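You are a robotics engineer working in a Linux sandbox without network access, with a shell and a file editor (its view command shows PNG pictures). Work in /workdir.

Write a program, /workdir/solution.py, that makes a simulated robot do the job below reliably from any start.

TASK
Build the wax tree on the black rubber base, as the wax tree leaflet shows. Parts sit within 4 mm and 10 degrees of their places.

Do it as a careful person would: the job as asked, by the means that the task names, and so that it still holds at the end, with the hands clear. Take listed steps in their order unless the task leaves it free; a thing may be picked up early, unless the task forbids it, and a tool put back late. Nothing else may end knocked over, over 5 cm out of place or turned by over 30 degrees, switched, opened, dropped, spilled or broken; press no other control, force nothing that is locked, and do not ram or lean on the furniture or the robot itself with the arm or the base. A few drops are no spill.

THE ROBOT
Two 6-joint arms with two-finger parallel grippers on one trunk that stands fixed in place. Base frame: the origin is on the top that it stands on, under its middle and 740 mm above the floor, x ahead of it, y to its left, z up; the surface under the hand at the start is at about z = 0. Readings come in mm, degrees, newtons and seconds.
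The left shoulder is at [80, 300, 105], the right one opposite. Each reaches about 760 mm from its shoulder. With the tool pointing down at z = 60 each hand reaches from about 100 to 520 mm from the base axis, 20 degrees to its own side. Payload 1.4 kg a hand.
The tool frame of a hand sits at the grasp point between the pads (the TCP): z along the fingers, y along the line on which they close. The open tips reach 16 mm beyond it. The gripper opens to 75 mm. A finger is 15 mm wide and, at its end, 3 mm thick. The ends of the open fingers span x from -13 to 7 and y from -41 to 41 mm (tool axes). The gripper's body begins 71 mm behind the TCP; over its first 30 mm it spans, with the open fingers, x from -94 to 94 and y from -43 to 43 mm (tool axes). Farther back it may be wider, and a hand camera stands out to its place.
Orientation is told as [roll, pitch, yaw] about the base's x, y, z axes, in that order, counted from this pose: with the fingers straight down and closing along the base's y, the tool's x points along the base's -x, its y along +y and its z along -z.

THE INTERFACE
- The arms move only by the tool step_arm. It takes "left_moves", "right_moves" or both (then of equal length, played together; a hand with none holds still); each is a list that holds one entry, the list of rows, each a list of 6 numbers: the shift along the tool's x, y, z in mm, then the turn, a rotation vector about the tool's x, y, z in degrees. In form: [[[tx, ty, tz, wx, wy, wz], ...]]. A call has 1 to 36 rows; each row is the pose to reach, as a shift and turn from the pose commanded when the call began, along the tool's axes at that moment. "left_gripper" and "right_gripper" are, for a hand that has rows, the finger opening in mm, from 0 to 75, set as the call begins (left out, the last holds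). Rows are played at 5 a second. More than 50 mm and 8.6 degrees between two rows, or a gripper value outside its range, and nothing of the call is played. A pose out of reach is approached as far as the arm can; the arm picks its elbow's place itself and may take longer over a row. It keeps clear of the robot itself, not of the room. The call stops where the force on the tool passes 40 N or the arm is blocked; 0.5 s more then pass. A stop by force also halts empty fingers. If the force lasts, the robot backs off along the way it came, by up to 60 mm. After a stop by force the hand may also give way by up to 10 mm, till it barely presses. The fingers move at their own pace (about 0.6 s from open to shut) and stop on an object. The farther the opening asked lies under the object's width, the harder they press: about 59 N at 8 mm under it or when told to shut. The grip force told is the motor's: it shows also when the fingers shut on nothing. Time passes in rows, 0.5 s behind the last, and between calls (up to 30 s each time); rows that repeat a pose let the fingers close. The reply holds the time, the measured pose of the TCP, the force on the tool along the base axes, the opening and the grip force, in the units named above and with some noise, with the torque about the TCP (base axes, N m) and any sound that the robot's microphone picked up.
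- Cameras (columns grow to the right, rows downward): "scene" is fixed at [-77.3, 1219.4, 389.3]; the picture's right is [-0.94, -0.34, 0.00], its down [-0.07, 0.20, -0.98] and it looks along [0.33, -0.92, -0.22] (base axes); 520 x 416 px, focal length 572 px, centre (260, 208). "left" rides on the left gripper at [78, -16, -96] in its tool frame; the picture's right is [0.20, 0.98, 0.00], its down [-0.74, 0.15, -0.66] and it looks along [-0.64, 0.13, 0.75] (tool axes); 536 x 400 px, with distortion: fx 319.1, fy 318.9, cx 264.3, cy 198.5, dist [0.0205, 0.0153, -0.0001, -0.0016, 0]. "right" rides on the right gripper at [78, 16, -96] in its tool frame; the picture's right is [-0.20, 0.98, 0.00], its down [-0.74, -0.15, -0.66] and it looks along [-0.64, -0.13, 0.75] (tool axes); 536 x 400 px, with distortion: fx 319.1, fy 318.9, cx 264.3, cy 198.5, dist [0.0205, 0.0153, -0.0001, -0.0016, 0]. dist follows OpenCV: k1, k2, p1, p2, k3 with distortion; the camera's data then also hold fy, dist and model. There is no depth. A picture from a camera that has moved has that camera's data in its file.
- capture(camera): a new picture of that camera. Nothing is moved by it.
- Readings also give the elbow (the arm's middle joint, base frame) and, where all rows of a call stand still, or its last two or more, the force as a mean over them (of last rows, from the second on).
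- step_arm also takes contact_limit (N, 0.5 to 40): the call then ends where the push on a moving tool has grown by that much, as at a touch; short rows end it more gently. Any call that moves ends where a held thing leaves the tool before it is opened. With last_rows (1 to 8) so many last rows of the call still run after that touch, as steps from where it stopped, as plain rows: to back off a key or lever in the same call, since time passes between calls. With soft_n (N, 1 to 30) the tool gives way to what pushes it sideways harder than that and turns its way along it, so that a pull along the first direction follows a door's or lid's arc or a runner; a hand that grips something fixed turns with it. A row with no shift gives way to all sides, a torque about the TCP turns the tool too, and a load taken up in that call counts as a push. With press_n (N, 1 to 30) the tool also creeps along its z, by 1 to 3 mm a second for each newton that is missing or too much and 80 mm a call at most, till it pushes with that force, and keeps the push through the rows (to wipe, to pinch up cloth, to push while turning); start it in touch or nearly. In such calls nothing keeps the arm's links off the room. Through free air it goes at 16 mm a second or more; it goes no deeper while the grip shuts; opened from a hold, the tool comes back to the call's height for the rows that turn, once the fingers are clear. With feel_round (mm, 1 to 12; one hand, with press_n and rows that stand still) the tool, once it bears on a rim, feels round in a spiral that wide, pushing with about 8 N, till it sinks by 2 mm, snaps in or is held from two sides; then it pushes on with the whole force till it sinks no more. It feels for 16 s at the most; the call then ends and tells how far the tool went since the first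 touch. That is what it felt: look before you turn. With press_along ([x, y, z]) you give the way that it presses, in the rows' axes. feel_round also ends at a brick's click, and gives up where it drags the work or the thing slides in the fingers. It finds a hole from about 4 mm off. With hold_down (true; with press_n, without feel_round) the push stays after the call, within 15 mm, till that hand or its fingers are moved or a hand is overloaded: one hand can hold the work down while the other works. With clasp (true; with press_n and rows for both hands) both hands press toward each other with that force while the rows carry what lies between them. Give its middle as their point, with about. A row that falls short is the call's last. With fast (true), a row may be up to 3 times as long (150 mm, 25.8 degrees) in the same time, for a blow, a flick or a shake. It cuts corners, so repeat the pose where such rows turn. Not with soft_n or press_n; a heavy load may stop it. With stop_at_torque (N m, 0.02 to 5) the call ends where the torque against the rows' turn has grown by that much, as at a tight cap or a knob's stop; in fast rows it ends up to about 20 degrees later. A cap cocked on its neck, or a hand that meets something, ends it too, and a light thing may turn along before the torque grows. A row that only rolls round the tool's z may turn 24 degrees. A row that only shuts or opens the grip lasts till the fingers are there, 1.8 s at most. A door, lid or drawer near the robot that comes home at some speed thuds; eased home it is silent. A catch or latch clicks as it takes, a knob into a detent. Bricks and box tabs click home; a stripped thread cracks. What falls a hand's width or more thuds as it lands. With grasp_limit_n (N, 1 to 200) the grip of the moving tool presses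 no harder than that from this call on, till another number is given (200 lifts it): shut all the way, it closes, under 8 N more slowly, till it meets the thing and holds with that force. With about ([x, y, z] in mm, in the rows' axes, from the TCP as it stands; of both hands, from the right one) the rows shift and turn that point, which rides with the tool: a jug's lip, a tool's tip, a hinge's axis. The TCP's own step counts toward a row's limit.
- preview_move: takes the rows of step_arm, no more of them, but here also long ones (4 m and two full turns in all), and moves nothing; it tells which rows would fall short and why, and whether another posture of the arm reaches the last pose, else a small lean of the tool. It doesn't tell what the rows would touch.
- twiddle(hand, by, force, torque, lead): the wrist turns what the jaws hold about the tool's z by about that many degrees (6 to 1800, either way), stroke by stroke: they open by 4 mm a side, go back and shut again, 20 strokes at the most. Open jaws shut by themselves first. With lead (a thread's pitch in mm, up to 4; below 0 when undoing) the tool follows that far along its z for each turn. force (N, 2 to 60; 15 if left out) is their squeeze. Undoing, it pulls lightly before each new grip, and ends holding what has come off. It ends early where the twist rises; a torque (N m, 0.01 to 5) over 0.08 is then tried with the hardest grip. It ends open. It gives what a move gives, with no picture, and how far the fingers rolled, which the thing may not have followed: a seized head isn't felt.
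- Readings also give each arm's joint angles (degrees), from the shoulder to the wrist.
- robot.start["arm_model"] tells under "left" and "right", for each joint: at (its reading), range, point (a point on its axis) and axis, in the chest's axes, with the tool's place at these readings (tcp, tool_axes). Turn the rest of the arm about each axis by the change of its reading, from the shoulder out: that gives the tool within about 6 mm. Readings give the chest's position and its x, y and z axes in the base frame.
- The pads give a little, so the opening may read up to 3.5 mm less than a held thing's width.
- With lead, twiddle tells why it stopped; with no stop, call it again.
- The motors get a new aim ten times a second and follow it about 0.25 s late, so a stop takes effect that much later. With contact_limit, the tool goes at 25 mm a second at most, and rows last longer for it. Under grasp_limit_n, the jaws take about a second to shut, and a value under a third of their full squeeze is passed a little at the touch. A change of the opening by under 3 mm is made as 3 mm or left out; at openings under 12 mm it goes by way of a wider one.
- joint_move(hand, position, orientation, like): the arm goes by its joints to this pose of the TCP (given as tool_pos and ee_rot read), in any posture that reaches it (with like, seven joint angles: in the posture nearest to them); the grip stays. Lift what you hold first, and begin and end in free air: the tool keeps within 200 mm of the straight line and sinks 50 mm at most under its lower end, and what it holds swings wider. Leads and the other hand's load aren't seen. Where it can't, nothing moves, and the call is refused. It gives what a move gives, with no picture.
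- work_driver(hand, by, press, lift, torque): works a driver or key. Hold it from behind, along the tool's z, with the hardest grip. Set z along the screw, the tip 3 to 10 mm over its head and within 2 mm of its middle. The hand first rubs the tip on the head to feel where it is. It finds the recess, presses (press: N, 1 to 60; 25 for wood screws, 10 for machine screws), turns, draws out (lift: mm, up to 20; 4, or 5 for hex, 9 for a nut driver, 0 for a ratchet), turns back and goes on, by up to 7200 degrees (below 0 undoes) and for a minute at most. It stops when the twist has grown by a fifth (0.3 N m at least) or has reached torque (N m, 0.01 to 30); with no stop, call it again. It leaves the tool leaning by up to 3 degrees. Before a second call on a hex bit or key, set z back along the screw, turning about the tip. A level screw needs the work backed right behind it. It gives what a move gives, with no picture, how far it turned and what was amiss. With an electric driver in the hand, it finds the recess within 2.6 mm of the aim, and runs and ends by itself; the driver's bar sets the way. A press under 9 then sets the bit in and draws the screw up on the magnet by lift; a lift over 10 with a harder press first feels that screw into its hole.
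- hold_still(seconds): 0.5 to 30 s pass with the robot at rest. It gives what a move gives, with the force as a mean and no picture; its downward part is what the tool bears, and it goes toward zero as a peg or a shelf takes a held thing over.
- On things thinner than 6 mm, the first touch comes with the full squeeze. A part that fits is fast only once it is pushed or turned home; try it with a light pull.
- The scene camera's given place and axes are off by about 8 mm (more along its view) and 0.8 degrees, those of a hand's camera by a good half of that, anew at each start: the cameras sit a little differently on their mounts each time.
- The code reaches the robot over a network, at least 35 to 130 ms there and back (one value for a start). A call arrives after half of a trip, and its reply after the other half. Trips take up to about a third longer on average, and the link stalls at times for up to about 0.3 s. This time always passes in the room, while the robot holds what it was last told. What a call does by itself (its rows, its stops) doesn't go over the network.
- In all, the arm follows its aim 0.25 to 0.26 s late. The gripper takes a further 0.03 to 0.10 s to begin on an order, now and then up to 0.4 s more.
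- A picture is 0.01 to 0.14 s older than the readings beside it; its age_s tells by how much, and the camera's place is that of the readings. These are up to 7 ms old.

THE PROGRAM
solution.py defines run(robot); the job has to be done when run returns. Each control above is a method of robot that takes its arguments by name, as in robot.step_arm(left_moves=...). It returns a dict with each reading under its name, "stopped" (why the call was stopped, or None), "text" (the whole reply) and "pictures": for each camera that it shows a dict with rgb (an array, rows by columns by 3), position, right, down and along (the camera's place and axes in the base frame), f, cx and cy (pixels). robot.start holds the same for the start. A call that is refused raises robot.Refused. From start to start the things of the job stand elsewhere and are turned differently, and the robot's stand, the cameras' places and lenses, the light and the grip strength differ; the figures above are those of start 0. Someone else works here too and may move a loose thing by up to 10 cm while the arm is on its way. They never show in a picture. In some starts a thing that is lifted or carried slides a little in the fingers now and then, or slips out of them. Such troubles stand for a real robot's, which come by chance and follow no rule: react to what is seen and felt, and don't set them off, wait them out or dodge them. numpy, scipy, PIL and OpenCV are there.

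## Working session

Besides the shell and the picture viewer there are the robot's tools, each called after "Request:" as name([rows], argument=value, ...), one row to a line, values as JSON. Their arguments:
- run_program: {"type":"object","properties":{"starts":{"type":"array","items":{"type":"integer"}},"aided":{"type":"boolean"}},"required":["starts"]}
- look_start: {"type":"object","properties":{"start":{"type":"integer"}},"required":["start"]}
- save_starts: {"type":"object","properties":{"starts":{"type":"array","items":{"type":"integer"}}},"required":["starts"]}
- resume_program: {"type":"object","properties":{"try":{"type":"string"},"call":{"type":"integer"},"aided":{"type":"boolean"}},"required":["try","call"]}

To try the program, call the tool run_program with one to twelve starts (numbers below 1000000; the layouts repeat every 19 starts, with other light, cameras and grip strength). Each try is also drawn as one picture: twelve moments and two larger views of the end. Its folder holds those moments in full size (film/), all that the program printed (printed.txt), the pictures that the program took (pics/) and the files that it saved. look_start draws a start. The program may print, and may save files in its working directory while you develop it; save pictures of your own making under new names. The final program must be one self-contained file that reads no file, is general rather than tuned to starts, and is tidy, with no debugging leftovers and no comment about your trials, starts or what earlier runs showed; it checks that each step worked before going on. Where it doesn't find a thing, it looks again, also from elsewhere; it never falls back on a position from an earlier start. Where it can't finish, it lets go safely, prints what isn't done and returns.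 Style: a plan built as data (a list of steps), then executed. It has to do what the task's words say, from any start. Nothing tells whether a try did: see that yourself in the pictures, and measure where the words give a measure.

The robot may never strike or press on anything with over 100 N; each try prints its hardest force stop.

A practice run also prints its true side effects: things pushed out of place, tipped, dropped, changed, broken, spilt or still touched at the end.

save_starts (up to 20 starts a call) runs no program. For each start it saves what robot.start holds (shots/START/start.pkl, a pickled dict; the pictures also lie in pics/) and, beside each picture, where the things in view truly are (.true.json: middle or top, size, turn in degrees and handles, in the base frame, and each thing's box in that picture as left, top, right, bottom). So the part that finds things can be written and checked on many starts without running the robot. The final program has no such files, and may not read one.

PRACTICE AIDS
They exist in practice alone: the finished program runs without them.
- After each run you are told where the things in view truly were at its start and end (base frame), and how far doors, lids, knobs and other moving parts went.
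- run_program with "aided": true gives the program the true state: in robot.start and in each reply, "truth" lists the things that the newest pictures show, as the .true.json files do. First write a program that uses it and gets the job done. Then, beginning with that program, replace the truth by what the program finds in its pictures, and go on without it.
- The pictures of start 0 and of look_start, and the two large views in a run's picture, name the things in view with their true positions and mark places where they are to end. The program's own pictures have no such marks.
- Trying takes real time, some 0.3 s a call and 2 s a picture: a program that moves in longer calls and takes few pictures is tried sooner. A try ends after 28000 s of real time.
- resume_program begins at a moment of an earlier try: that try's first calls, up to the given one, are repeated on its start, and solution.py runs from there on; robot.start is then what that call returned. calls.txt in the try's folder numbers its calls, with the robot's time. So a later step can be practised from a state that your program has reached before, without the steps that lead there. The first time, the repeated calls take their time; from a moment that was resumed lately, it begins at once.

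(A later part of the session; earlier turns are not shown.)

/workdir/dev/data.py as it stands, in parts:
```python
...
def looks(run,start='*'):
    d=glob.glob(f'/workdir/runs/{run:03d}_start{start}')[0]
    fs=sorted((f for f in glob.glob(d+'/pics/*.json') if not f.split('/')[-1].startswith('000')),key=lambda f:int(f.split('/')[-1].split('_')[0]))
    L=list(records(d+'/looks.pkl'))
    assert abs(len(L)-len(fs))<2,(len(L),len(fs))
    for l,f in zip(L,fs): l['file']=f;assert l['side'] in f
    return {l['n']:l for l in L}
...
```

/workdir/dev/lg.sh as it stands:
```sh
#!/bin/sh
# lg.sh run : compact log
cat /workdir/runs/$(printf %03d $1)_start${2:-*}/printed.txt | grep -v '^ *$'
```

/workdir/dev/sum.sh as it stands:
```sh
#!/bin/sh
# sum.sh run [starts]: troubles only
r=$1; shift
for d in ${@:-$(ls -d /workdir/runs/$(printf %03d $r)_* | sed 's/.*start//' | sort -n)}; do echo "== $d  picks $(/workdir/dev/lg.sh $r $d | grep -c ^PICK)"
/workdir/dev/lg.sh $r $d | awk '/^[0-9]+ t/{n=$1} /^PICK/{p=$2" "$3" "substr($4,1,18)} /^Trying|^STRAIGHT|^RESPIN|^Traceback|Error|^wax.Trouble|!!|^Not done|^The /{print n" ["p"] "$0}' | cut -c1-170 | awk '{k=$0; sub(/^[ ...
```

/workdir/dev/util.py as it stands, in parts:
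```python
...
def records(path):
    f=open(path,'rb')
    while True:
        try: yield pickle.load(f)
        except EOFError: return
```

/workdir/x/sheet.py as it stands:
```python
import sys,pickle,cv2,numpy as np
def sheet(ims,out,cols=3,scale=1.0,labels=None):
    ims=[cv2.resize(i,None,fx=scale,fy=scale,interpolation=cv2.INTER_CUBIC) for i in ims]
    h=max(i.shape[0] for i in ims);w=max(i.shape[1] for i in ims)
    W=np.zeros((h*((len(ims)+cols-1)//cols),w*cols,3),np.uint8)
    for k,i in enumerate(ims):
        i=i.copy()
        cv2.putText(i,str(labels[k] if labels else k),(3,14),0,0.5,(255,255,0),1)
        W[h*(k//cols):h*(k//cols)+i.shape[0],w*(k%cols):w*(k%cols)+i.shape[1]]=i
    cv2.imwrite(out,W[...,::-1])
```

Request:
run_program(starts=[98,99,100,101,102,103,104,105,106,107,108,109], aided=true)

```text
start 98: the program ran to its end; ended at 2935 s after 1972 calls; force stops 0; side effects: none; picture: runs/051_start98/film.png
truly, at the start (base frame, mm): rubber sprue base middle [374.0, -38.0, 13.0], turned -166.0 degrees; wax sprue button middle [156.0, -22.0, 21.0], turned -140.0 degrees; wax runner wheel middle [168.0, 272.0, 29.0], turned -138.0 degrees; wax ring pattern middle [209.0, -282.0, 24.0], turned -82.0 degrees; wax ring pattern middle [254.0, -275.0, 24.0], turned -82.0 degrees; wax ring pattern middle [300.0, -269.0, 24.0], turned -82.0 degrees; wax ring pattern middle [345.0, -262.0, 24.0], turned -82.0 degrees; wax ring pattern middle [391.0, -255.0, 24.0], turned -82.0 degrees; wax runner wheel middle [371.0, 263.0, 29.0], turned 75.0 degrees; wax crescent pattern middle [201.0, -233.0, 20.0], turned -82.0 degrees; wax crescent pattern middle [247.0, -226.0, 20.0], turned -82.0 degrees; wax crescent pattern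 middle [292.0, -219.0, 20.0], turned -82.0 degrees; wax crescent pattern middle [338.0, -212.0, 20.0], turned -82.0 degrees; wax crescent pattern middle [383.0, -206.0, 20.0], turned -82.0 degrees; wax runner wheel middle [535.0, 275.0, 29.0], turned -109.0 degrees; wax drop pattern middle [169.0, 88.0, 24.0], turned -92.0 degrees
truly, at the end (base frame, mm): rubber sprue base middle [375.0, -38.0, 13.0], turned -166.0 degrees; wax sprue button middle [374.0, -38.0, 28.0], turned 140.0 degrees; wax runner wheel middle [375.0, -35.0, 158.0], turned 170.0 degrees; wax ring pattern middle [404.0, -35.0, 60.0], turned 94.0 degrees; wax ring pattern middle [368.0, -68.0, 11.0], turned -18.0 degrees; wax ring pattern middle [353.0, -62.0, 60.0], turned -50.0 degrees; wax runner wheel middle [377.0, -38.0, 66.0], turned 99.0 degrees; wax runner wheel middle [375.0, -36.0, 112.0], turned 169.0 degrees; wax drop pattern middle [346.0, -25.0, 151.0], turned 59.0 degrees; wax drop pattern middle [404.0, -32.0, 151.0], turned -87.0 degrees; wax drop pattern middle [389.0, -65.0, 151.0], turned -150.0 degrees; wax drop pattern middle [353.0, -59.0, 151.0], turned -52.0 degrees; wax drop pattern middle [378.0, -7.0, 151.0], turned -10.0 degrees; wax star pattern middle [374.0, -39.0, 199.0], turned -152.0 degrees; wide pattern board middle [298.0, -244.0, 7.0], turned -82.0 degrees; pronged bar middle [350.0, -374.0, 9.0], turned 0.0 degrees

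start 99: the program ran to its end; ended at 2769 s after 1751 calls; force stops 0; side effects: none; picture: runs/051_start99/film.png
truly, at the start (base frame, mm): rubber sprue base middle [373.0, 230.0, 13.0], turned 76.0 degrees; wax sprue button middle [322.0, 585.0, 21.0], turned 32.0 degrees; wax runner wheel middle [32.0, 469.0, 29.0], turned -107.0 degrees; wax ring pattern middle [247.0, 29.0, 24.0], turned -82.0 degrees; wax ring pattern middle [293.0, 35.0, 24.0], turned -82.0 degrees; wax ring pattern middle [339.0, 42.0, 24.0], turned -82.0 degrees; wax ring pattern middle [384.0, 48.0, 24.0], turned -82.0 degrees; wax ring pattern middle [430.0, 54.0, 24.0], turned -82.0 degrees; wax runner wheel middle [312.0, 513.0, 29.0], turned -99.0 degrees; wax crescent pattern middle [241.0, 79.0, 20.0], turned -82.0 degrees; wax crescent pattern middle [286.0, 85.0, 20.0], turned -82.0 degrees; wax crescent pattern middle [332.0, 91.0, 20.0], turned -82.0 degrees; wax crescent pattern middle [377.0, 97.0, 20.0], turned -82.0 degrees; wax crescent pattern middle [423.0, 104.0, 20.0], turned -82.0 degrees; wax runner wheel middle [449.0, 561.0, 29.0], turned 12.0 degrees; wax drop pattern middle [165.0, 403.0, 24.0], turned -100.0 degrees
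truly, at the end (base frame, mm): rubber sprue base middle [373.0, 230.0, 13.0], turned 76.0 degrees; wax sprue button middle [373.0, 230.0, 28.0], turned -71.0 degrees; wax runner wheel middle [374.0, 227.0, 112.0], turned 24.0 degrees; wax ring pattern middle [403.0, 232.0, 60.0], turned -84.0 degrees; wax ring pattern middle [349.0, 209.0, 60.0], turned 131.0 degrees; wax ring pattern middle [379.0, 260.0, 60.0], turned -13.0 degrees; wax ring pattern middle [347.0, 247.0, 60.0], turned 56.0 degrees; wax runner wheel middle [373.0, 233.0, 66.0], turned 169.0 degrees; wax crescent pattern middle [403.0, 234.0, 102.0], turned -89.0 degrees; wax crescent pattern middle [385.0, 202.0, 102.0], turned 26.0 degrees; wax crescent pattern middle [346.0, 245.0, 102.0], turned 62.0 degrees; wax crescent pattern middle [357.0, 214.0, 104.0], turned 48.0 degrees; wax crescent pattern middle [350.0, 208.0, 102.0], turned -52.0 degrees; wax runner wheel middle [371.0, 228.0, 158.0], turned -47.0 degrees; wax drop pattern middle [351.0, 207.0, 151.0], turned 129.0 degrees; wax drop pattern middle [386.0, 202.0, 151.0], turned 21.0 degrees

start 100: the program ran to its end; ended at 1625 s after 1295 calls; force stops 0; side effects: none; picture: runs/051_start100/film.png
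truly, at the start (base frame, mm): rubber sprue base middle [339.0, -26.0, 13.0], turned 97.0 degrees; wax runner wheel middle [152.0, 191.0, 29.0], turned 18.0 degrees; wax ring pattern middle [257.0, -242.0, 24.0], turned -90.0 degrees; wax ring pattern middle [303.0, -242.0, 24.0], turned -90.0 degrees; wax ring pattern middle [349.0, -242.0, 24.0], turned -90.0 degrees; wax ring pattern middle [395.0, -242.0, 24.0], turned -90.0 degrees; wax ring pattern middle [441.0, -243.0, 24.0], turned -90.0 degrees; wax runner wheel middle [285.0, 278.0, 29.0], turned -67.0 degrees; wax crescent pattern middle [258.0, -192.0, 20.0], turned -90.0 degrees; wax crescent pattern middle [304.0, -192.0, 20.0], turned -90.0 degrees; wax crescent pattern middle [350.0, -192.0, 20.0], turned -90.0 degrees; wax crescent pattern middle [396.0, -192.0, 20.0], turned -90.0 degrees; wax crescent pattern middle [442.0, -193.0, 20.0], turned -90.0 degrees; wax runner wheel middle [489.0, 296.0, 29.0], turned -104.0 degrees; wax drop pattern middle [249.0, 126.0, 24.0], turned -89.0 degrees; wax drop pattern middle [295.0, 126.0, 24.0], turned -89.0 degrees
truly, at the end (base frame, mm): rubber sprue base middle [338.0, -26.0, 13.0], turned 98.0 degrees; wax sprue button middle [339.0, -26.0, 28.0], turned -46.0 degrees; wax runner wheel middle [337.0, -28.0, 158.0], turned -33.0 degrees; wax ring pattern middle [367.0, -17.0, 60.0], turned -73.0 degrees; wax ring pattern middle [338.0, 7.0, 60.0], turned 178.0 degrees; wax ring pattern middle [308.0, -19.0, 60.0], turned -101.0 degrees; wax runner wheel middle [337.0, -28.0, 66.0], turned -34.0 degrees; wax crescent pattern middle [367.0, -13.0, 102.0], turned -64.0 degrees; wax crescent pattern middle [324.0, -51.0, 102.0], turned 150.0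 degrees; wax crescent pattern middle [360.0, -48.0, 102.0], turned 40.0 degrees; wax runner wheel middle [338.0, -23.0, 112.0], turned -174.0 degrees; wax drop pattern middle [358.0, -50.0, 151.0], turned -138.0 degrees; wax drop pattern middle [322.0, -52.0, 151.0], turned -33.0 degrees; wax drop pattern middle [367.0, -14.0, 151.0], turned -69.0 degrees; wax drop pattern middle [309.0, -19.0, 151.0], turned -107.0 degrees; wax drop pattern middle [337.0, 5.0, 151.0], turned 3.0 degrees

start 101: the program ran to its end; ended at 1485 s after 1093 calls; force stops 0; side effects: none; picture: runs/051_start101/film.png
truly, at the start (base frame, mm): rubber sprue base middle [356.0, 237.0, 13.0], turned -124.0 degrees; wax sprue button middle [228.0, 587.0, 21.0], turned -30.0 degrees; wax runner wheel middle [128.0, 481.0, 29.0], turned 130.0 degrees; wax ring pattern middle [170.0, 29.0, 24.0], turned -80.0 degrees; wax ring pattern middle [216.0, 37.0, 24.0], turned -80.0 degrees; wax ring pattern middle [261.0, 45.0, 24.0], turned -80.0 degrees; wax ring pattern middle [306.0, 53.0, 24.0], turned -80.0 degrees; wax ring pattern middle [352.0, 61.0, 24.0], turned -80.0 degrees; wax runner wheel middle [345.0, 567.0, 29.0], turned -156.0 degrees; wax crescent pattern middle [162.0, 79.0, 20.0], turned -80.0 degrees; wax crescent pattern middle [207.0, 87.0, 20.0], turned -80.0 degrees; wax crescent pattern middle [253.0, 94.0, 20.0], turned -80.0 degrees; wax crescent pattern middle [298.0, 102.0, 20.0], turned -80.0 degrees; wax crescent pattern middle [343.0, 110.0, 20.0], turned -80.0 degrees; wax runner wheel middle [476.0, 535.0, 29.0], turned -129.0 degrees; wax drop pattern middle [273.0, 380.0, 24.0], turned -93.0 degrees
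truly, at the end (base frame, mm): rubber sprue base middle [356.0, 237.0, 13.0], turned -124.0 degrees; wax runner wheel middle [356.0, 240.0, 66.0], turned 172.0 degrees; wax ring pattern middle [360.0, 267.0, 60.0], turned -10.0 degrees; wax ring pattern middle [386.0, 243.0, 60.0], turned -81.0 degrees; wax ring pattern middle [371.0, 209.0, 60.0], turned 31.0 degrees; wax ring pattern middle [336.0, 213.0, 60.0], turned -39.0 degrees; wax ring pattern middle [328.0, 250.0, 60.0], turned 66.0 degrees; wax runner wheel middle [356.0, 240.0, 112.0], turned 172.0 degrees; wax crescent pattern middle [334.0, 214.0, 102.0], turned -45.0 degrees; wax crescent pattern middle [359.0, 268.0, 102.0], turned -9.0 degrees; wax crescent pattern middle [386.0, 242.0, 102.0], turned -80.0 degrees; wax crescent pattern middle [370.0, 209.0, 102.0], turned 28.0 degrees; wax crescent pattern middle [328.0, 250.0, 102.0], turned 66.0 degrees; wax runner wheel middle [353.0, 238.0, 158.0], turned -116.0 degrees; wax drop pattern middle [372.0, 208.0, 151.0], turned -153.0 degrees; wax drop pattern middle [386.0, 243.0, 151.0], turned 98.0 degrees

start 102: the program ran to its end; ended at 1427 s after 1226 calls; force stops 0; side effects: none; picture: runs/051_start102/film.png
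truly, at the start (base frame, mm): rubber sprue base middle [290.0, 70.0, 13.0], turned -90.0 degrees; wax runner wheel middle [215.0, 347.0, 29.0], turned 37.0 degrees; wax ring pattern middle [200.0, -142.0, 24.0], turned -72.0 degrees; wax ring pattern middle [244.0, -128.0, 24.0], turned -72.0 degrees; wax ring pattern middle [288.0, -114.0, 24.0], turned -72.0 degrees; wax ring pattern middle [331.0, -101.0, 24.0], turned -72.0 degrees; wax ring pattern middle [375.0, -87.0, 24.0], turned -72.0 degrees; wax runner wheel middle [400.0, 88.0, 29.0], turned -83.0 degrees; wax crescent pattern middle [185.0, -94.0, 20.0], turned -72.0 degrees; wax crescent pattern middle [229.0, -81.0, 20.0], turned -72.0 degrees; wax crescent pattern middle [273.0, -67.0, 20.0], turned -72.0 degrees; wax crescent pattern middle [316.0, -53.0, 20.0], turned -72.0 degrees; wax crescent pattern middle [360.0, -39.0, 20.0], turned -72.0 degrees; wax runner wheel middle [476.0, 370.0, 29.0], turned -112.0 degrees; wax drop pattern middle [262.0, 222.0, 24.0], turned -100.0 degrees; wax drop pattern middle [307.0, 214.0, 24.0], turned -100.0 degrees
truly, at the end (base frame, mm): rubber sprue base middle [290.0, 70.0, 13.0], turned -90.0 degrees; wax runner wheel middle [292.0, 72.0, 66.0], turned 134.0 degrees; wax ring pattern middle [312.0, 91.0, 60.0], turned -46.0 degrees; wax runner wheel middle [287.0, 69.0, 112.0], turned -82.0 degrees; wax crescent pattern middle [312.0, 91.0, 102.0], turned -45.0 degrees; wax crescent pattern middle [277.0, 98.0, 102.0], turned -152.0 degrees; wax runner wheel middle [289.0, 72.0, 158.0], turned -154.0 degrees; wax drop pattern middle [317.0, 54.0, 151.0], turned -116.0 degrees; wax drop pattern middle [276.0, 97.0, 151.0], turned 25.0 degrees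; wax drop pattern middle [286.0, 38.0, 151.0], turned -14.0 degrees; wax drop pattern middle [314.0, 90.0, 151.0], turned -44.0 degrees; wax drop pattern middle [261.0, 66.0, 151.0], turned -84.0 degrees; wax star pattern middle [290.0, 69.0, 199.0], turned -46.0 degrees; pronged bar middle [300.0, -330.0, 9.0], turned 0.0 degrees; pronged bar middle [300.0, -274.0, 9.0], turned 0.0 degrees; pronged bar middle [300.0, -386.0, 9.0], turned 0.0 degrees

start 103: the program ran to its end; ended at 1675 s after 1154 calls; force stops 0; side effects: none; picture: runs/051_start103/film.png
truly, at the start (base frame, mm): rubber sprue base middle [377.0, 256.0, 13.0], turned 135.0 degrees; wax runner wheel middle [358.0, 563.0, 29.0], turned -80.0 degrees; wax ring pattern middle [130.0, 64.0, 24.0], turned -101.0 degrees; wax ring pattern middle [175.0, 56.0, 24.0], turned -101.0 degrees; wax ring pattern middle [220.0, 48.0, 24.0], turned -101.0 degrees; wax ring pattern middle [265.0, 39.0, 24.0], turned -101.0 degrees; wax ring pattern middle [311.0, 31.0, 24.0], turned -101.0 degrees; wax runner wheel middle [140.0, 556.0, 29.0], turned -177.0 degrees; wax crescent pattern middle [139.0, 114.0, 20.0], turned -101.0 degrees; wax crescent pattern middle [184.0, 105.0, 20.0], turned -101.0 degrees; wax crescent pattern middle [229.0, 97.0, 20.0], turned -101.0 degrees; wax crescent pattern middle [275.0, 88.0, 20.0], turned -101.0 degrees; wax crescent pattern middle [320.0, 80.0, 20.0], turned -101.0 degrees; wax runner wheel middle [497.0, 541.0, 29.0], turned -14.0 degrees; wax drop pattern middle [306.0, 414.0, 24.0], turned -89.0 degrees; wax drop pattern middle [352.0, 416.0, 24.0], turned -89.0 degrees
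truly, at the end (base frame, mm): rubber sprue base middle [377.0, 256.0, 13.0], turned 135.0 degrees; wax sprue button middle [376.0, 256.0, 28.0], turned -22.0 degrees; wax runner wheel middle [379.0, 254.0, 158.0], turned 57.0 degrees; wax ring pattern middle [400.0, 275.0, 60.0], turned -51.0 degrees; wax ring pattern middle [402.0, 239.0, 60.0], turned 62.0 degrees; wax ring pattern middle [367.0, 225.0, 60.0], turned 170.0 degrees; wax ring pattern middle [345.0, 254.0, 60.0], turned -85.0 degrees; wax ring pattern middle [366.0, 286.0, 60.0], turned 24.0 degrees; wax runner wheel middle [378.0, 258.0, 66.0], turned 130.0 degrees; wax crescent pattern middle [364.0, 284.0, 102.0], turned 17.0 degrees; wax crescent pattern middle [400.0, 276.0, 102.0], turned -52.0 degrees; wax crescent pattern middle [402.0, 239.0, 102.0], turned 60.0 degrees; wax crescent pattern middle [345.0, 253.0, 102.0], turned -87.0 degrees; wax crescent pattern middle [369.0, 226.0, 102.0], turned -18.0 degrees; wax runner wheel middle [375.0, 253.0, 112.0], turned -14.0 degrees; wax drop pattern middle [345.0, 254.0, 151.0], turned 93.0 degrees

start 104: the program ran to its end; ended at 1833 s after 1253 calls; force stops 0; side effects: none; picture: runs/051_start104/film.png
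truly, at the start (base frame, mm): rubber sprue base middle [349.0, 256.0, 13.0], turned 74.0 degrees; wax sprue button middle [271.0, 239.0, 9.0], turned -104.0 degrees; wax runner wheel middle [137.0, 475.0, 29.0], turned 146.0 degrees; wax runner wheel middle [250.0, 499.0, 29.0], turned -46.0 degrees; wax crescent pattern middle [455.0, 111.0, 20.0], turned -90.0 degrees; wax runner wheel middle [413.0, 585.0, 29.0], turned 151.0 degrees; wax drop pattern middle [339.0, 398.0, 24.0], turned -83.0 degrees; wax drop pattern middle [385.0, 403.0, 24.0], turned -83.0 degrees; wax drop pattern middle [431.0, 409.0, 24.0], turned -83.0 degrees; wax star pattern middle [192.0, -5.0, 24.0], turned -128.0 degrees; copper hook middle [238.0, -330.0, 38.0], turned -90.0 degrees; plating rack frame middle [390.0, -360.0, 108.0], turned -90.0 degrees; copper hook middle [238.0, -390.0, 38.0], turned -90.0 degrees; hook block middle [225.0, -360.0, 10.0], turned -90.0 degrees; narrow pattern board middle [339.0, 398.0, 7.0], turned -83.0 degrees; pronged bar middle [350.0, -186.0, 9.0], turned 0.0 degrees
truly, at the end (base frame, mm): rubber sprue base middle [349.0, 256.0, 13.0], turned 74.0 degrees; wax runner wheel middle [350.0, 254.0, 66.0], turned 28.0 degrees; wax ring pattern middle [355.0, 288.0, 60.0], turned -3.0 degrees; wax ring pattern middle [323.0, 272.0, 60.0], turned 60.0 degrees; wax runner wheel middle [346.0, 258.0, 112.0], turned -116.0 degrees; wax crescent pattern middle [379.0, 263.0, 102.0], turned -83.0 degrees; wax runner wheel middle [351.0, 254.0, 158.0], turned 28.0 degrees; wax drop pattern middle [379.0, 262.0, 151.0], turned 97.0 degrees; wax drop pattern middle [352.0, 288.0, 151.0], turned -9.0 degrees; wax drop pattern middle [364.0, 230.0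, 151.0], turned 26.0 degrees; wax drop pattern middle [321.0, 270.0, 151.0], turned -118.0 degrees; wax star pattern middle [349.0, 257.0, 199.0], turned -9.0 degrees; copper hook middle [238.0, -330.0, 38.0], turned -90.0 degrees; copper hook middle [238.0, -390.0, 38.0], turned -90.0 degrees; sprue block middle [224.0, 256.0, 9.0], turned -95.0 degrees; hook block middle [225.0, -360.0, 10.0], turned -90.0 degrees

start 105: the program ran to its end; ended at 1569 s after 1240 calls; force stops 0; side effects: none; picture: runs/051_start105/film.png
truly, at the start (base frame, mm): rubber sprue base middle [424.0, -14.0, 13.0], turned 165.0 degrees; wax runner wheel middle [215.0, 311.0, 29.0], turned 51.0 degrees; wax ring pattern middle [256.0, -217.0, 24.0], turned -87.0 degrees; wax ring pattern middle [302.0, -215.0, 24.0], turned -87.0 degrees; wax ring pattern middle [348.0, -213.0, 24.0], turned -87.0 degrees; wax ring pattern middle [394.0, -211.0, 24.0], turned -87.0 degrees; wax ring pattern middle [440.0, -208.0, 24.0], turned -87.0 degrees; wax runner wheel middle [176.0, 154.0, 29.0], turned -105.0 degrees; wax crescent pattern middle [254.0, -167.0, 20.0], turned -87.0 degrees; wax crescent pattern middle [300.0, -165.0, 20.0], turned -87.0 degrees; wax crescent pattern middle [346.0, -163.0, 20.0], turned -87.0 degrees; wax crescent pattern middle [391.0, -161.0, 20.0], turned -87.0 degrees; wax crescent pattern middle [437.0, -159.0, 20.0], turned -87.0 degrees; wax runner wheel middle [304.0, 30.0, 29.0], turned 98.0 degrees; wax drop pattern middle [286.0, 183.0, 24.0], turned -100.0 degrees; wax drop pattern middle [331.0, 175.0, 24.0], turned -100.0 degrees
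truly, at the end (base frame, mm): rubber sprue base middle [424.0, -14.0, 13.0], turned 165.0 degrees; wax sprue button middle [424.0, -14.0, 28.0], turned 89.0 degrees; wax runner wheel middle [428.0, -13.0, 112.0], turned 102.0 degrees; wax ring pattern middle [425.0, 16.0, 60.0], turned 180.0 degrees; wax ring pattern middle [455.0, -6.0, 60.0], turned -76.0 degrees; wax ring pattern middle [402.0, -37.0, 60.0], turned 144.0 degrees; wax ring pattern middle [441.0, -41.0, 60.0], turned -146.0 degrees; wax ring pattern middle [395.0, -2.0, 60.0], turned -113.0 degrees; wax runner wheel middle [425.0, -11.0, 66.0], turned 175.0 degrees; wax crescent pattern middle [402.0, -37.0, 102.0], turned 138.0 degrees; wax crescent pattern middle [455.0, -8.0, 102.0], turned -78.0 degrees; wax crescent pattern middle [395.0, -2.0, 102.0], turned -114.0 degrees; wax crescent pattern middle [428.0, 17.0, 102.0], turned 175.0 degrees; wax runner wheel middle [422.0, -13.0, 158.0], turned -114.0 degrees; wax drop pattern middle [455.0, -7.0, 151.0], turned -78.0 degrees; wax drop pattern middle [440.0, -41.0, 151.0], turned -148.0 degrees

start 106: the program ran to its end; ended at 1683 s after 1396 calls; force stops 0; side effects: none; picture: runs/051_start106/film.png
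truly, at the start (base frame, mm): rubber sprue base middle [334.0, -17.0, 13.0], turned 18.0 degrees; wax sprue button middle [122.0, -23.0, 21.0], turned -92.0 degrees; wax runner wheel middle [100.0, 132.0, 29.0], turned 34.0 degrees; wax ring pattern middle [378.0, -235.0, 24.0], turned -67.0 degrees; wax runner wheel middle [281.0, 264.0, 29.0], turned 96.0 degrees; wax runner wheel middle [407.0, 283.0, 29.0], turned 159.0 degrees; wax star pattern middle [437.0, -58.0, 24.0], turned -128.0 degrees; pronged bar middle [350.0, -374.0, 9.0], turned 0.0 degrees; wide pattern board middle [283.0, -247.0, 7.0], turned -67.0 degrees; pronged bar middle [350.0, -430.0, 9.0], turned 0.0 degrees; pronged bar middle [350.0, -486.0, 9.0], turned 0.0 degrees; narrow pattern board middle [350.0, 100.0, 7.0], turned -90.0 degrees; wax tree leaflet middle [601.0, -75.0, 133.0], turned -84.0 degrees; sprue block middle [225.0, -30.0, 9.0], turned -90.0 degrees; plating rack frame middle [390.0, -660.0, 108.0], turned -90.0 degrees; copper hook middle [238.0, -630.0, 38.0], turned -90.0 degrees
truly, at the end (base frame, mm): rubber sprue base middle [334.0, -17.0, 13.0], turned 18.0 degrees; wax runner wheel middle [334.0, -14.0, 112.0], turned 174.0 degrees; wax crescent pattern middle [364.0, -10.0, 102.0], turned 103.0 degrees; wax crescent pattern middle [349.0, -44.0, 102.0], turned 30.0 degrees; wax crescent pattern middle [313.0, -39.0, 102.0], turned 138.0 degrees; wax crescent pattern middle [337.0, 15.0, 102.0], turned -7.0 degrees; wax crescent pattern middle [304.0, -5.0, 102.0], turned 61.0 degrees; wax runner wheel middle [336.0, -16.0, 158.0], turned 106.0 degrees; wax drop pattern middle [351.0, -43.0, 151.0], turned -144.0 degrees; wax drop pattern middle [304.0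, -6.0, 151.0], turned 77.0 degrees; wax drop pattern middle [314.0, -41.0, 151.0], turned -39.0 degrees; wax drop pattern middle [363.0, -8.0, 151.0], turned -73.0 degrees; wax drop pattern middle [333.0, 13.0, 151.0], turned -5.0 degrees; wax star pattern middle [334.0, -16.0, 199.0], turned -144.0 degrees; wide pattern board middle [284.0, -247.0, 7.0], turned -67.0 degrees; pronged bar middle [350.0, -374.0, 9.0], turned 0.0 degrees

start 107: the program ran to its end; ended at 1692 s after 1310 calls; force stops 0; side effects: none; picture: runs/051_start107/film.png
truly, at the start (base frame, mm): rubber sprue base middle [343.0, -28.0, 13.0], turned -34.0 degrees; wax sprue button middle [463.0, -49.0, 21.0], turned 102.0 degrees; wax runner wheel middle [80.0, 148.0, 29.0], turned 94.0 degrees; wax ring pattern middle [215.0, -285.0, 24.0], turned -66.0 degrees; wax ring pattern middle [257.0, -266.0, 24.0], turned -66.0 degrees; wax ring pattern middle [299.0, -247.0, 24.0], turned -66.0 degrees; wax ring pattern middle [341.0, -228.0, 24.0], turned -66.0 degrees; wax ring pattern middle [383.0, -209.0, 24.0], turned -66.0 degrees; wax runner wheel middle [323.0, 281.0, 29.0], turned 12.0 degrees; wax crescent pattern middle [195.0, -239.0, 20.0], turned -66.0 degrees; wax crescent pattern middle [237.0, -220.0, 20.0], turned -66.0 degrees; wax crescent pattern middle [278.0, -201.0, 20.0], turned -66.0 degrees; wax crescent pattern middle [320.0, -182.0, 20.0], turned -66.0 degrees; wax crescent pattern middle [362.0, -163.0, 20.0], turned -66.0 degrees; wax runner wheel middle [580.0, 247.0, 29.0], turned -88.0 degrees; wax drop pattern middle [227.0, 138.0, 24.0], turned -87.0 degrees
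truly, at the end (base frame, mm): rubber sprue base middle [343.0, -28.0, 13.0], turned -34.0 degrees; wax runner wheel middle [344.0, -31.0, 158.0], turned 26.0 degrees; wax ring pattern middle [315.0, -15.0, 60.0], turned -115.0 degrees; wax ring pattern middle [321.0, -51.0, 60.0], turned 130.0 degrees; wax runner wheel middle [341.0, -30.0, 66.0], turned -46.0 degrees; wax crescent pattern middle [315.0, -13.0, 102.0], turned -118.0 degrees; wax crescent pattern middle [320.0, -49.0, 102.0], turned 134.0 degrees; wax crescent pattern middle [356.0, -56.0, 102.0], turned -152.0 degrees; wax runner wheel middle [340.0, -26.0, 112.0], turned -118.0 degrees; wax drop pattern middle [356.0, -56.0, 151.0], turned -154.0 degrees; wax drop pattern middle [316.0, -13.0, 151.0], turned -117.0 degrees; wax drop pattern middle [374.0, -25.0, 151.0], turned -79.0 degrees; wax drop pattern middle [348.0, 3.0, 151.0], turned -10.0 degrees; wax drop pattern middle [320.0, -49.0, 151.0], turned -46.0 degrees; wax star pattern middle [343.0, -28.0, 199.0], turned 60.0 degrees; wide pattern board middle [290.0, -225.0, 7.0], turned -65.0 degrees

start 108: the program ran to its end; ended at 2276 s after 1467 calls; force stops 0; side effects: none; picture: runs/051_start108/film.png
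truly, at the start (base frame, mm): rubber sprue base middle [349.0, 88.0, 13.0], turned -100.0 degrees; wax sprue button middle [191.0, -34.0, 21.0], turned -41.0 degrees; wax runner wheel middle [140.0, 201.0, 29.0], turned -47.0 degrees; wax ring pattern middle [136.0, -158.0, 24.0], turned -87.0 degrees; wax ring pattern middle [182.0, -155.0, 24.0], turned -87.0 degrees; wax ring pattern middle [228.0, -153.0, 24.0], turned -87.0 degrees; wax ring pattern middle [274.0, -150.0, 24.0], turned -87.0 degrees; wax runner wheel middle [232.0, 328.0, 29.0], turned 63.0 degrees; wax crescent pattern middle [133.0, -108.0, 20.0], turned -87.0 degrees; wax crescent pattern middle [179.0, -105.0, 20.0], turned -87.0 degrees; wax crescent pattern middle [225.0, -103.0, 20.0], turned -87.0 degrees; wax crescent pattern middle [271.0, -101.0, 20.0], turned -87.0 degrees; wax crescent pattern middle [317.0, -98.0, 20.0], turned -87.0 degrees; wax runner wheel middle [384.0, 316.0, 29.0], turned 95.0 degrees; wax drop pattern middle [258.0, 197.0, 24.0], turned -87.0 degrees; wax drop pattern middle [304.0, 199.0, 24.0], turned -87.0 degrees
truly, at the end (base frame, mm): wax runner wheel middle [346.0, 87.0, 158.0], turned -69.0 degrees; wax drop pattern middle [378.0, 81.0, 151.0], turned -107.0 degrees; wax drop pattern middle [350.0, 57.0, 151.0], turned 3.0 degrees; wax drop pattern middle [366.0, 114.0, 151.0], turned -33.0 degrees; wax star pattern middle [349.0, 89.0, 199.0], turned 148.0 degrees; pronged bar middle [350.0, -330.0, 9.0], turned 0.0 degrees; pronged bar middle [350.0, -274.0, 9.0], turned 0.0 degrees; pronged bar middle [350.0, -386.0, 9.0], turned 0.0 degrees; wide pattern board middle [227.0, -128.0, 7.0], turned -87.0 degrees; narrow pattern board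 middle [352.0, 201.0, 7.0], turned -87.0 degrees; copper hook middle [238.0, -530.0, 38.0], turned -90.0 degrees; sprue block middle [225.0, 70.0, 9.0], turned -90.0 degrees; hook block middle [225.0, -560.0, 10.0], turned -90.0 degrees; plating rack frame middle [390.0, -560.0, 108.0], turned -90.0 degrees; wax tree leaflet middle [588.0, 143.0, 133.0], turned -89.0 degrees

start 109: the program ran to its end; ended at 1758 s after 1346 calls; force stops 0; side effects: none; picture: runs/051_start109/film.png
truly, at the start (base frame, mm): rubber sprue base middle [392.0, 84.0, 13.0], turned 64.0 degrees; wax sprue button middle [443.0, 400.0, 21.0], turned 79.0 degrees; wax runner wheel middle [219.0, 320.0, 29.0], turned -69.0 degrees; wax ring pattern middle [268.0, -118.0, 24.0], turned -84.0 degrees; wax ring pattern middle [314.0, -113.0, 24.0], turned -84.0 degrees; wax ring pattern middle [360.0, -109.0, 24.0], turned -84.0 degrees; wax ring pattern middle [405.0, -104.0, 24.0], turned -84.0 degrees; wax runner wheel middle [345.0, 308.0, 29.0], turned 171.0 degrees; wax crescent pattern middle [263.0, -68.0, 20.0], turned -84.0 degrees; wax crescent pattern middle [309.0, -64.0, 20.0], turned -84.0 degrees; wax crescent pattern middle [354.0, -59.0, 20.0], turned -84.0 degrees; wax crescent pattern middle [400.0, -54.0, 20.0], turned -84.0 degrees; wax runner wheel middle [511.0, 370.0, 29.0], turned 71.0 degrees; wax drop pattern middle [258.0, 200.0, 24.0], turned -90.0 degrees; wax drop pattern middle [304.0, 200.0, 24.0], turned -90.0 degrees; wax drop pattern middle [350.0, 200.0, 24.0], turned -90.0 degrees
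truly, at the end (base frame, mm): rubber sprue base middle [392.0, 85.0, 13.0], turned 64.0 degrees; wax sprue button middle [392.0, 85.0, 28.0], turned 38.0 degrees; wax runner wheel middle [392.0, 88.0, 112.0], turned 170.0 degrees; wax ring pattern middle [422.0, 90.0, 60.0], turned -82.0 degrees; wax ring pattern middle [370.0, 63.0, 60.0], turned -44.0 degrees; wax ring pattern middle [397.0, 115.0, 60.0], turned -14.0 degrees; wax ring pattern middle [364.0, 99.0, 60.0], turned -115.0 degrees; wax runner wheel middle [395.0, 85.0, 66.0], turned 99.0 degrees; wax crescent pattern middle [369.0, 64.0, 102.0], turned 139.0 degrees; wax crescent pattern middle [364.0, 100.0, 102.0], turned -121.0 degrees; wax crescent pattern middle [422.0, 90.0, 102.0], turned -80.0 degrees; wax crescent pattern middle [397.0, 116.0, 102.0], turned 170.0 degrees; wax runner wheel middle [393.0, 83.0, 158.0], turned 26.0 degrees; wax drop pattern middle [364.0, 98.0, 151.0], turned -113.0 degrees; wax drop pattern middle [407.0, 59.0, 151.0], turned 22.0 degrees; wax drop pattern middle [423.0, 90.0, 151.0], turned -80.0 degrees
```

```bash
cd /workdir/dev; sh sum.sh 51 | grep -v -E 'joints allow|stops so far|STRAIGHT|RESPIN|on purpose|^TREE' | cut -c1-150
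```

```text
== 98  picks 44
236 [222 right ring(300.3,-266.7,]    !! DROP 238 ring [361.03 -53.64 132.54]
236 [222 right ring(300.3,-266.7,]    !! 239 step_arm {'heard': 'thud'}
444 [368 right ring(391.2,-249.7,] Trying again: no way is seen to set the rings into the first wheel.
   x3
721 [707 right crescent(200.7,-23]    !! DROP 723 crescent [ 284.09 -139.25  131.05]
721 [707 right crescent(200.7,-23]    !! 724 step_arm {'heard': 'thud'}
985 [972 left drop(344.2,85.7,4.]    !! DROP 987 drop [351.47  69.14 134.56]
985 [972 left drop(344.2,85.7,4.]    !! 988 step_arm {'heard': 'thud'}
1019 [1015 left drop(341.3,28.8,-0] Trying again: the drop is not where it should be.
   x5
1165 [1161 left drop(338.3,29.3,3.] Trying again: the drop is not in sight.
1197 [1190 left drop(338.9,29.4,3.] Trying again: the drop is not where it should be.
   x2
1257 [1252 left drop(338.5,29.4,3.] Trying again: the drop is not in sight.
1287 [1282 left drop(338.4,29.2,3.] Trying again: the drop is not where it should be.
1315 [1311 left drop(338.3,29.1,3.] Trying again: the drop is not in sight.
   x2
1375 [1369 left drop(338.5,29.0,3.] Trying again: the drop is not where it should be.
1404 [1400 left drop(338.6,29.0,3.] Trying again: the drop is not in sight.
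1436 [1430 left drop(338.6,29.0,3.] Trying again: the drop is not where it should be.
1478 [1461 left drop(338.6,28.9,3.] Trying again: the fingers did not close on the drop.
1525 [1506 left drop(338.6,29.1,3.] Trying again: the drop is not where it should be.
1696 [1681 right drop(158.0,88.9,5.]    !! DROP 1699 drop [347.08 -60.69 270.44]
1696 [1681 right drop(158.0,88.9,5.]    !! 1700 step_arm {'heard': 'thud, thud, thud'}
1970 [1923 right star(263.2,9.8,0.1] Not done: set the rings into the first wheel.
1970 [1923 right star(263.2,9.8,0.1] Not done: set the crescents into the second wheel.
== 99  picks 39
359 [343 left ring(293.6,35.0,5.]    !! DROP 361 ring [346.64 132.99  80.11]
371 [369 left ring(362.0,124.3,-] Trying again: the ring is not where it should be.
   x9
728 [710 left crescent(377.0,98.]    !! DROP 730 crescent [358.9  212.83 196.35]
728 [710 left crescent(377.0,98.]    !! 731 step_arm {'heard': 'thud'}
1031 [957 left crescent(286.0,84.] Trying again: no way is seen to set the crescents into the second wheel.
   x3
1336 [1323 left drop(292.6,378.8,5]    !! DROP 1338 drop [328.95 322.96 132.69]
1336 [1323 left drop(292.6,378.8,5]    !! 1339 step_arm {'heard': 'thud'}
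1370 [1364 left drop(429.8,354.4,1] Trying again: the drop is not where it should be.
1534 [1516 left drop(204.6,393.0,4]    !! DROP 1536 drop [333.73 300.96 177.53]
1534 [1516 left drop(204.6,393.0,4]    !! 1537 step_arm {'heard': 'thud'}
1747 [1680 left star(147.1,176.7,0] Not done: set the crescents into the second wheel.
== 100  picks 34
251 [238 right ring(337.7,-241.3,]    !! DROP 253 ring [329.84 -80.65 117.48]
302 [302 left ring(146.3,72.5,2.] Trying again: the left arm has no free way.
554 [539 right crescent(429.5,-19]    !! DROP 557 crescent [349.1  -68.71 139.48]
554 [539 right crescent(429.5,-19]    !! 558 step_arm {'heard': 'thud'}
615 [594 right crescent(377.5,-51] Trying again: the crescent sits badly in the hand.
671 [654 right crescent(245.4,-18]    !! DROP 673 crescent [299.43 -59.67 153.01]
671 [654 right crescent(245.4,-18]    !! 674 step_arm {'heard': 'thud'}
694 [685 right crescent(263.2,-6.] Trying again: the crescent is not where it should be.
772 [756 right crescent(383.6,-19]    !! DROP 774 crescent [ 316.06 -135.58   99.13]
772 [756 right crescent(383.6,-19]    !! 775 step_arm {'heard': 'thud'}
799 [784 right crescent(413.0,-93] Trying again: the crescent sits badly in the hand.
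813 [813 right crescent(161.7,-14] Trying again: the right arm has no free way.
   x2
832 [821 right crescent(161.9,-14] Trying again: the crescent is not where it should be.
1293 [1243 right star(295.1,-311.0,] The wax tree stands as the leaflet shows it.
== 101  picks 25
71 [59 left button(212.9,587.0]    !! DROP 75 button [248.54 544.1   62.68]
700 [681 left wheel(463.2,533.4,]    !! DROP 701 wheel [431.19 347.19 138.25]
700 [681 left wheel(463.2,533.4,]    !! 702 step_arm {'heard': 'thud'}
770 [754 left drop(304.2,378.9,4]    !! DROP 772 drop [316.98 284.52 184.81]
770 [754 left drop(304.2,378.9,4]    !! 773 step_arm {'heard': 'thud'}
870 [853 left drop(350.0,376.2,5]    !! DROP 875 drop [349.6  309.96 147.35]
870 [853 left drop(350.0,376.2,5]    !! 876 step_arm {'heard': 'thud'}
1034 [986 left drop(212.4,384.1,5] Trying again: no way is seen to set the drops into the third wheel.
   x3
1087 [1046 left star(312.1,461.9,0] Not done: set the drops into the third wheel.
== 102  picks 31
101 [88 left wheel(223.0,346.0,]    !! DROP 102 wheel [271.73 286.02  74.45]
401 [394 left ring(302.3,37.1,41] Trying again: the ring is not where it should be.
414 [406 left ring(301.1,36.2,41] Trying again: the ring is not where it should be.
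576 [561 right crescent(358.0,-45]    !! DROP 578 crescent [315.94   7.53 118.5 ]
576 [561 right crescent(358.0,-45]    !! 579 step_arm {'heard': 'thud'}
668 [607 right crescent(231.9,-23] Trying again: the right hand does not come to rest at its goal.
718 [701 right crescent(313.9,-58]    !! DROP 720 crescent [305.45 -25.83  89.72]
718 [701 right crescent(313.9,-58]    !! 721 step_arm {'heard': 'thud'}
913 [901 left wheel(486.7,358.5,]    !! DROP 916 wheel [464.62 325.74 101.07]
913 [901 left wheel(486.7,358.5,]    !! 917 step_arm {'heard': 'thud'}
1224 [1185 left star(334.7,292.7,0] The wax tree stands as the leaflet shows it.
== 103  picks 27
191 [171 left ring(218.0,47.4,5.]    !! DROP 193 ring [356.88 187.37  85.45]
191 [171 left ring(218.0,47.4,5.]    !! 194 step_arm {'heard': 'thud'}
338 [322 left ring(263.0,39.8,5.]    !! DROP 340 ring [346.21 124.49  89.38]
466 [454 left wheel(347.8,565.7,]    !! DROP 467 wheel [385.86 461.12  82.41]
763 [763 left wheel(346.9,449.6,] Trying again: 76.01316164845392 is not a number from 0 to 75.
791 [771 left wheel(346.9,449.6,]    !! 792 step_arm {'stopped': 'stopped in row 3 (left hand): the held thing left the tool; the commanded pose is no
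791 [771 left wheel(346.9,449.6,] Trying again: stopped in row 3 (left hand): the held thing left the tool; the commanded pose is now the measured one
800 [771 left wheel(346.9,449.6,] Trying again: the wheel sits badly in the hand.
1148 [1104 left star(167.9,399.8,0] The wax tree stands as the leaflet shows it.
== 104  picks 31
117 [102 left wheel(250.6,502.9,]    !! DROP 118 wheel [347.08 321.47  85.6 ]
323 [307 left ring(271.5,61.1,5.]    !! DROP 325 ring [342.98 140.04  93.46]
323 [307 left ring(271.5,61.1,5.]    !! 326 step_arm {'heard': 'thud'}
526 [509 left wheel(410.6,584.9,]    !! DROP 527 wheel [410.08 371.02 115.88]
535 [535 left wheel(346.8,358.3,] Trying again: 76.59214769206449 is not a number from 0 to 75.
548 [540 left wheel(346.7,358.3,]    !! moved 549 narrow pattern board [339. 398.   7.] [336. 397.   7.]
961 [945 left drop(288.9,393.1,5]    !! DROP 963 drop [281.94 314.16 146.69]
961 [945 left drop(288.9,393.1,5]    !! 964 step_arm {'heard': 'thud'}
1248 [1197 left star(192.1,-3.1,-0] The wax tree stands as the leaflet shows it.
== 105  picks 34
290 [278 right ring(342.9,-218.5,]    !! DROP 293 ring [ 346.36 -170.35   86.45]
331 [331 right ring(176.2,-88.1,3] Trying again: the right arm has no free way.
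372 [355 right ring(160.7,-118.6,] Trying again: the fingers did not close on the ring.
403 [403 right ring(180.6,-94.2,3] Trying again: the right arm has no free way.
492 [478 right wheel(301.8,25.3,0]    !! DROP 493 wheel [359.21  13.75 130.03]
492 [478 right wheel(301.8,25.3,0]    !! 494 step_arm {'heard': 'thud'}
598 [585 right crescent(250.1,-17]    !! DROP 600 crescent [402.93 -76.96 166.55]
598 [585 right crescent(250.1,-17]    !! 601 step_arm {'heard': 'thud'}
1019 [1002 right drop(380.9,160.6,5]    !! DROP 1021 drop [340.06 165.01  84.74]
1238 [1185 right star(263.5,-54.3,0] The wax tree stands as the leaflet shows it.
== 106  picks 39
345 [332 right ring(376.3,-232.3,]    !! DROP 348 ring [ 353.94 -138.08   83.99]
345 [332 right ring(376.3,-232.3,]    !! 349 step_arm {'heard': 'thud'}
375 [375 right ring(182.2,-154.2,] Trying again: the right arm has no free way.
505 [492 left wheel(400.8,283.1,]    !! DROP 506 wheel [406.93 152.08  92.73]
568 [553 left crescent(187.1,-25]    !! DROP 572 crescent [ 269.86 -157.73  113.55]
568 [553 left crescent(187.1,-25]    !! 573 step_arm {'heard': 'thud'}
833 [833 left wheel(455.5,150.0,] Trying again: 80.7241792875252 is not a number from 0 to 75.
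839 [839 left wheel(455.5,150.0,] Trying again: 80.72418789299809 is not a number from 0 to 75.
844 [844 left wheel(455.5,150.0,] Trying again: 81.25693948680237 is not a number from 0 to 75.
849 [849 left wheel(455.5,150.0,] Trying again: 80.72420002950719 is not a number from 0 to 75.
854 [854 left wheel(455.5,150.0,] Trying again: 81.2569039974606 is not a number from 0 to 75.
874 [859 left wheel(455.5,150.0,]    !! 875 step_arm {'stopped': 'stopped in row 7 (left hand): the held thing left the tool; the commanded pose is no
874 [859 left wheel(455.5,150.0,] Trying again: stopped in row 7 (left hand): the held thing left the tool; the commanded pose is now the measured one
923 [909 left wheel(318.4,237.2,]    !! 924 step_arm {'stopped': 'stopped in row 10 (left hand): the held thing left the tool; the commanded pose is n
923 [909 left wheel(318.4,237.2,] Trying again: stopped in row 10 (left hand): the held thing left the tool; the commanded pose is now the measured on
1180 [1166 left drop(299.8,100.2,4]    !! DROP 1182 drop [336.54  25.33 256.38]
1180 [1166 left drop(299.8,100.2,4]    !! 1183 step_arm {'heard': 'thud'}
1393 [1347 right star(434.0,-54.2,-] The wax tree stands as the leaflet shows it.
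== 107  picks 33
130 [117 left wheel(332.3,283.9,]    !! DROP 131 wheel [371.13 104.16  81.25]
429 [411 right wheel(86.6,148.5,-]    !! DROP 430 wheel [236.93  86.4   93.87]
632 [617 right crescent(328.7,-18]    !! DROP 634 crescent [ 308.8  -181.63   74.11]
678 [662 right crescent(149.5,-14] Trying again: the fingers did not close on the crescent.
828 [817 left wheel(234.0,83.3,3]    !! 829 step_arm {'stopped': 'stopped in row 8 (left hand): the held thing left the tool; the commanded pose is no
828 [817 left wheel(234.0,83.3,3] Trying again: stopped in row 8 (left hand): the held thing left the tool; the commanded pose is now the measured one
1017 [1002 left drop(282.3,140.0,5]    !! DROP 1019 drop [303.74  55.84 165.73]
1017 [1002 left drop(282.3,140.0,5]    !! 1020 step_arm {'heard': 'thud'}
1035 [1033 left drop(264.2,-23.0,2] Trying again: the drop is not where it should be.
   x4
1080 [1065 left drop(264.5,-21.8,3] Trying again: the fingers did not close on the drop.
1306 [1232 left star(170.2,84.2,12] The wax tree stands as the leaflet shows it.
== 108  picks 28
203 [203 left ring(179.7,-159.2,] Trying again: the right arm has no free way.
   x3
277 [258 left ring(133.6,-161.4,]    !! DROP 280 ring [302.45  26.62  90.43]
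495 [416 right ring(317.4,-151.8,] Trying again: no way is seen to set the rings into the first wheel.
   x3
719 [719 left crescent(131.8,-11] Trying again: the right arm has no free way.
762 [747 left crescent(131.8,-11]    !! DROP 764 crescent [262.93 -17.93 105.34]
762 [747 left crescent(131.8,-11]    !! 765 step_arm {'heard': 'thud'}
924 [909 left crescent(263.1,-16]    !! DROP 926 crescent [264.1  -19.08  92.95]
1232 [1217 left drop(440.3,200.8,5]    !! DROP 1234 drop [336.13 104.66 222.83]
1232 [1217 left drop(440.3,200.8,5]    !! 1235 step_arm {'heard': 'thud'}
1343 [1308 left drop(394.5,198.7,5] Trying again: no way is seen to set the drops into the third wheel.
   x3
1464 [1423 left star(394.3,-33.3,0] Not done: set the rings into the first wheel.
1464 [1423 left star(394.3,-33.3,0] Not done: set the crescents into the second wheel.
1464 [1423 left star(394.3,-33.3,0] Not done: set the drops into the third wheel.
== 109  picks 40
423 [410 right crescent(399.1,-56]    !! DROP 425 crescent [403.41 -21.38  84.73]
423 [410 right crescent(399.1,-56]    !! 426 step_arm {'heard': 'thud'}
554 [540 left crescent(216.3,-73]    !! DROP 556 crescent [313.28   9.1  118.45]
554 [540 left crescent(216.3,-73]    !! 557 step_arm {'heard': 'thud'}
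618 [604 left crescent(262.3,-69]    !! DROP 620 crescent [366.95  84.54 174.54]
814 [800 right drop(259.9,199.4,5]    !! DROP 816 drop [261.02 201.96  73.57]
833 [827 left drop(263.6,112.5,3]    !! 834 ['left hand out of reach, approached as far as the arm can: row 3 (row 3: joint 6 at its end (1 is at the 
833 [827 left drop(263.6,112.5,3] Trying again: the left arm does not reach its goal.
846 [840 left drop(263.6,111.3,3] Trying again: the drop is not where it should be.
   x3
878 [874 left drop(267.0,111.0,2] Trying again: the drop is not in sight.
   x2
897 [893 left drop(266.7,110.8,2] Trying again: the drop is not where it should be.
908 [902 left drop(266.8,110.8,2] Trying again: the left arm does not reach that far.
1342 [1279 left star(319.9,304.3,-] The wax tree stands as the leaflet shows it.
```

```bash
cd /workdir/dev; cat > stray.py <<'E'
import sys,glob
from util import *
# true places of parts that are off the tree at the end, and when they were in view
r,s=sys.argv[1].split(':');run=glob.glob(f'/workdir/runs/{int(r):03d}_start{s}')[0]
lo=int(sys.argv[2]);name=sys.argv[3];seen={}
for e in records(run+'/looks.pkl'):
    if e['n']<lo: continue
    for t in e['truth'] or []:
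        if name in t['name'] and 'board' not in t['name']:
            c=np.array(t['centre'])
            if c[2]<19.5 or 24.6<c[2]<30 or 20.6<c[2]<23.4: seen.setdefault(tuple((c/3).round().astype(int)*3),[t,[]])[1].append(f"{e['n']}{e['side'][0]}")
for k,(t,v) in seen.items(): print(t['centre'],t.get('size'),len(v),' '.join(v[:14]),'...',v[-1])
E
for a in "98 720 crescent" "101 870 drop" "108 277 ring" "108 760 crescent" "108 1232 drop"; do set -- $a; echo "== $a"; OMP_NUM_THREADS=1 python stray.py 51:$1 $2 $3; done; sh sum.sh 51 98 108 | grep TREE
```

```text
== 98 720 crescent
[306.0, -134.0, 3.0] [22.0, 6.0, 30.0] 15 726l 729r 731r 733r 735r 737r 739r 741r 743l 746l 748r 751r 753r 755r ... 757r
[305.0, -131.0, 3.0] [22.0, 6.0, 30.0] 1 759r ... 759r
[150.0, -135.0, 3.0] [22.0, 6.0, 30.0] 6 769r 771r 773r 775r 777r 779r ... 779r
== 101 870 drop
== 108 277 ring
[282.0, 73.0, 19.0] [21.0, 8.0, 38.0] 572 284l 286r 288l 290l 292l 294l 296l 298l 300l 302l 304l 306l 308l 310l ... 1464r
== 108 760 crescent
[265.0, -14.0, 15.0] [22.0, 6.0, 30.0] 74 768l 770r 772l 774l 776l 778l 780l 782l 784l 786l 788l 791l 793l 795l ... 922l
[284.0, -17.0, 3.0] [22.0, 6.0, 30.0] 15 930l 932r 935l 937l 939l 941l 945r 947r 951l 953l 955l 958l 960l 962l ... 964l
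[285.0, -16.0, 3.0] [22.0, 6.0, 30.0] 1 966l ... 966l
[220.0, 404.0, 3.0] [22.0, 6.0, 30.0] 27 976l 979l 981l 983l 985l 987l 990l 994l 997l 998r 1000l 1001r 1003l 1004r ... 1029l
== 108 1232 drop
TREE bu -0/0 | wh -1/0 | ri -5/6 -4/7 +3/7 -4/7 | wh -3/0 | cr -15/1 -1/0 -2/0 +1/0 -1/0 | wh -2/0 | dr -6/7 +2/7 -4/8 -0/7 -3/0 | st +0/0
TREE bu -0/0 | wh +2/0 | ri -0/7 +1/6 -11/6 -1/7 | wh +1/0 | cr -0/6 -0/0 -2/0 -3/0 -52/0 | wh +0/0 | dr +0/0 -2/6 +0/0 -4/8 | st +1/0
```

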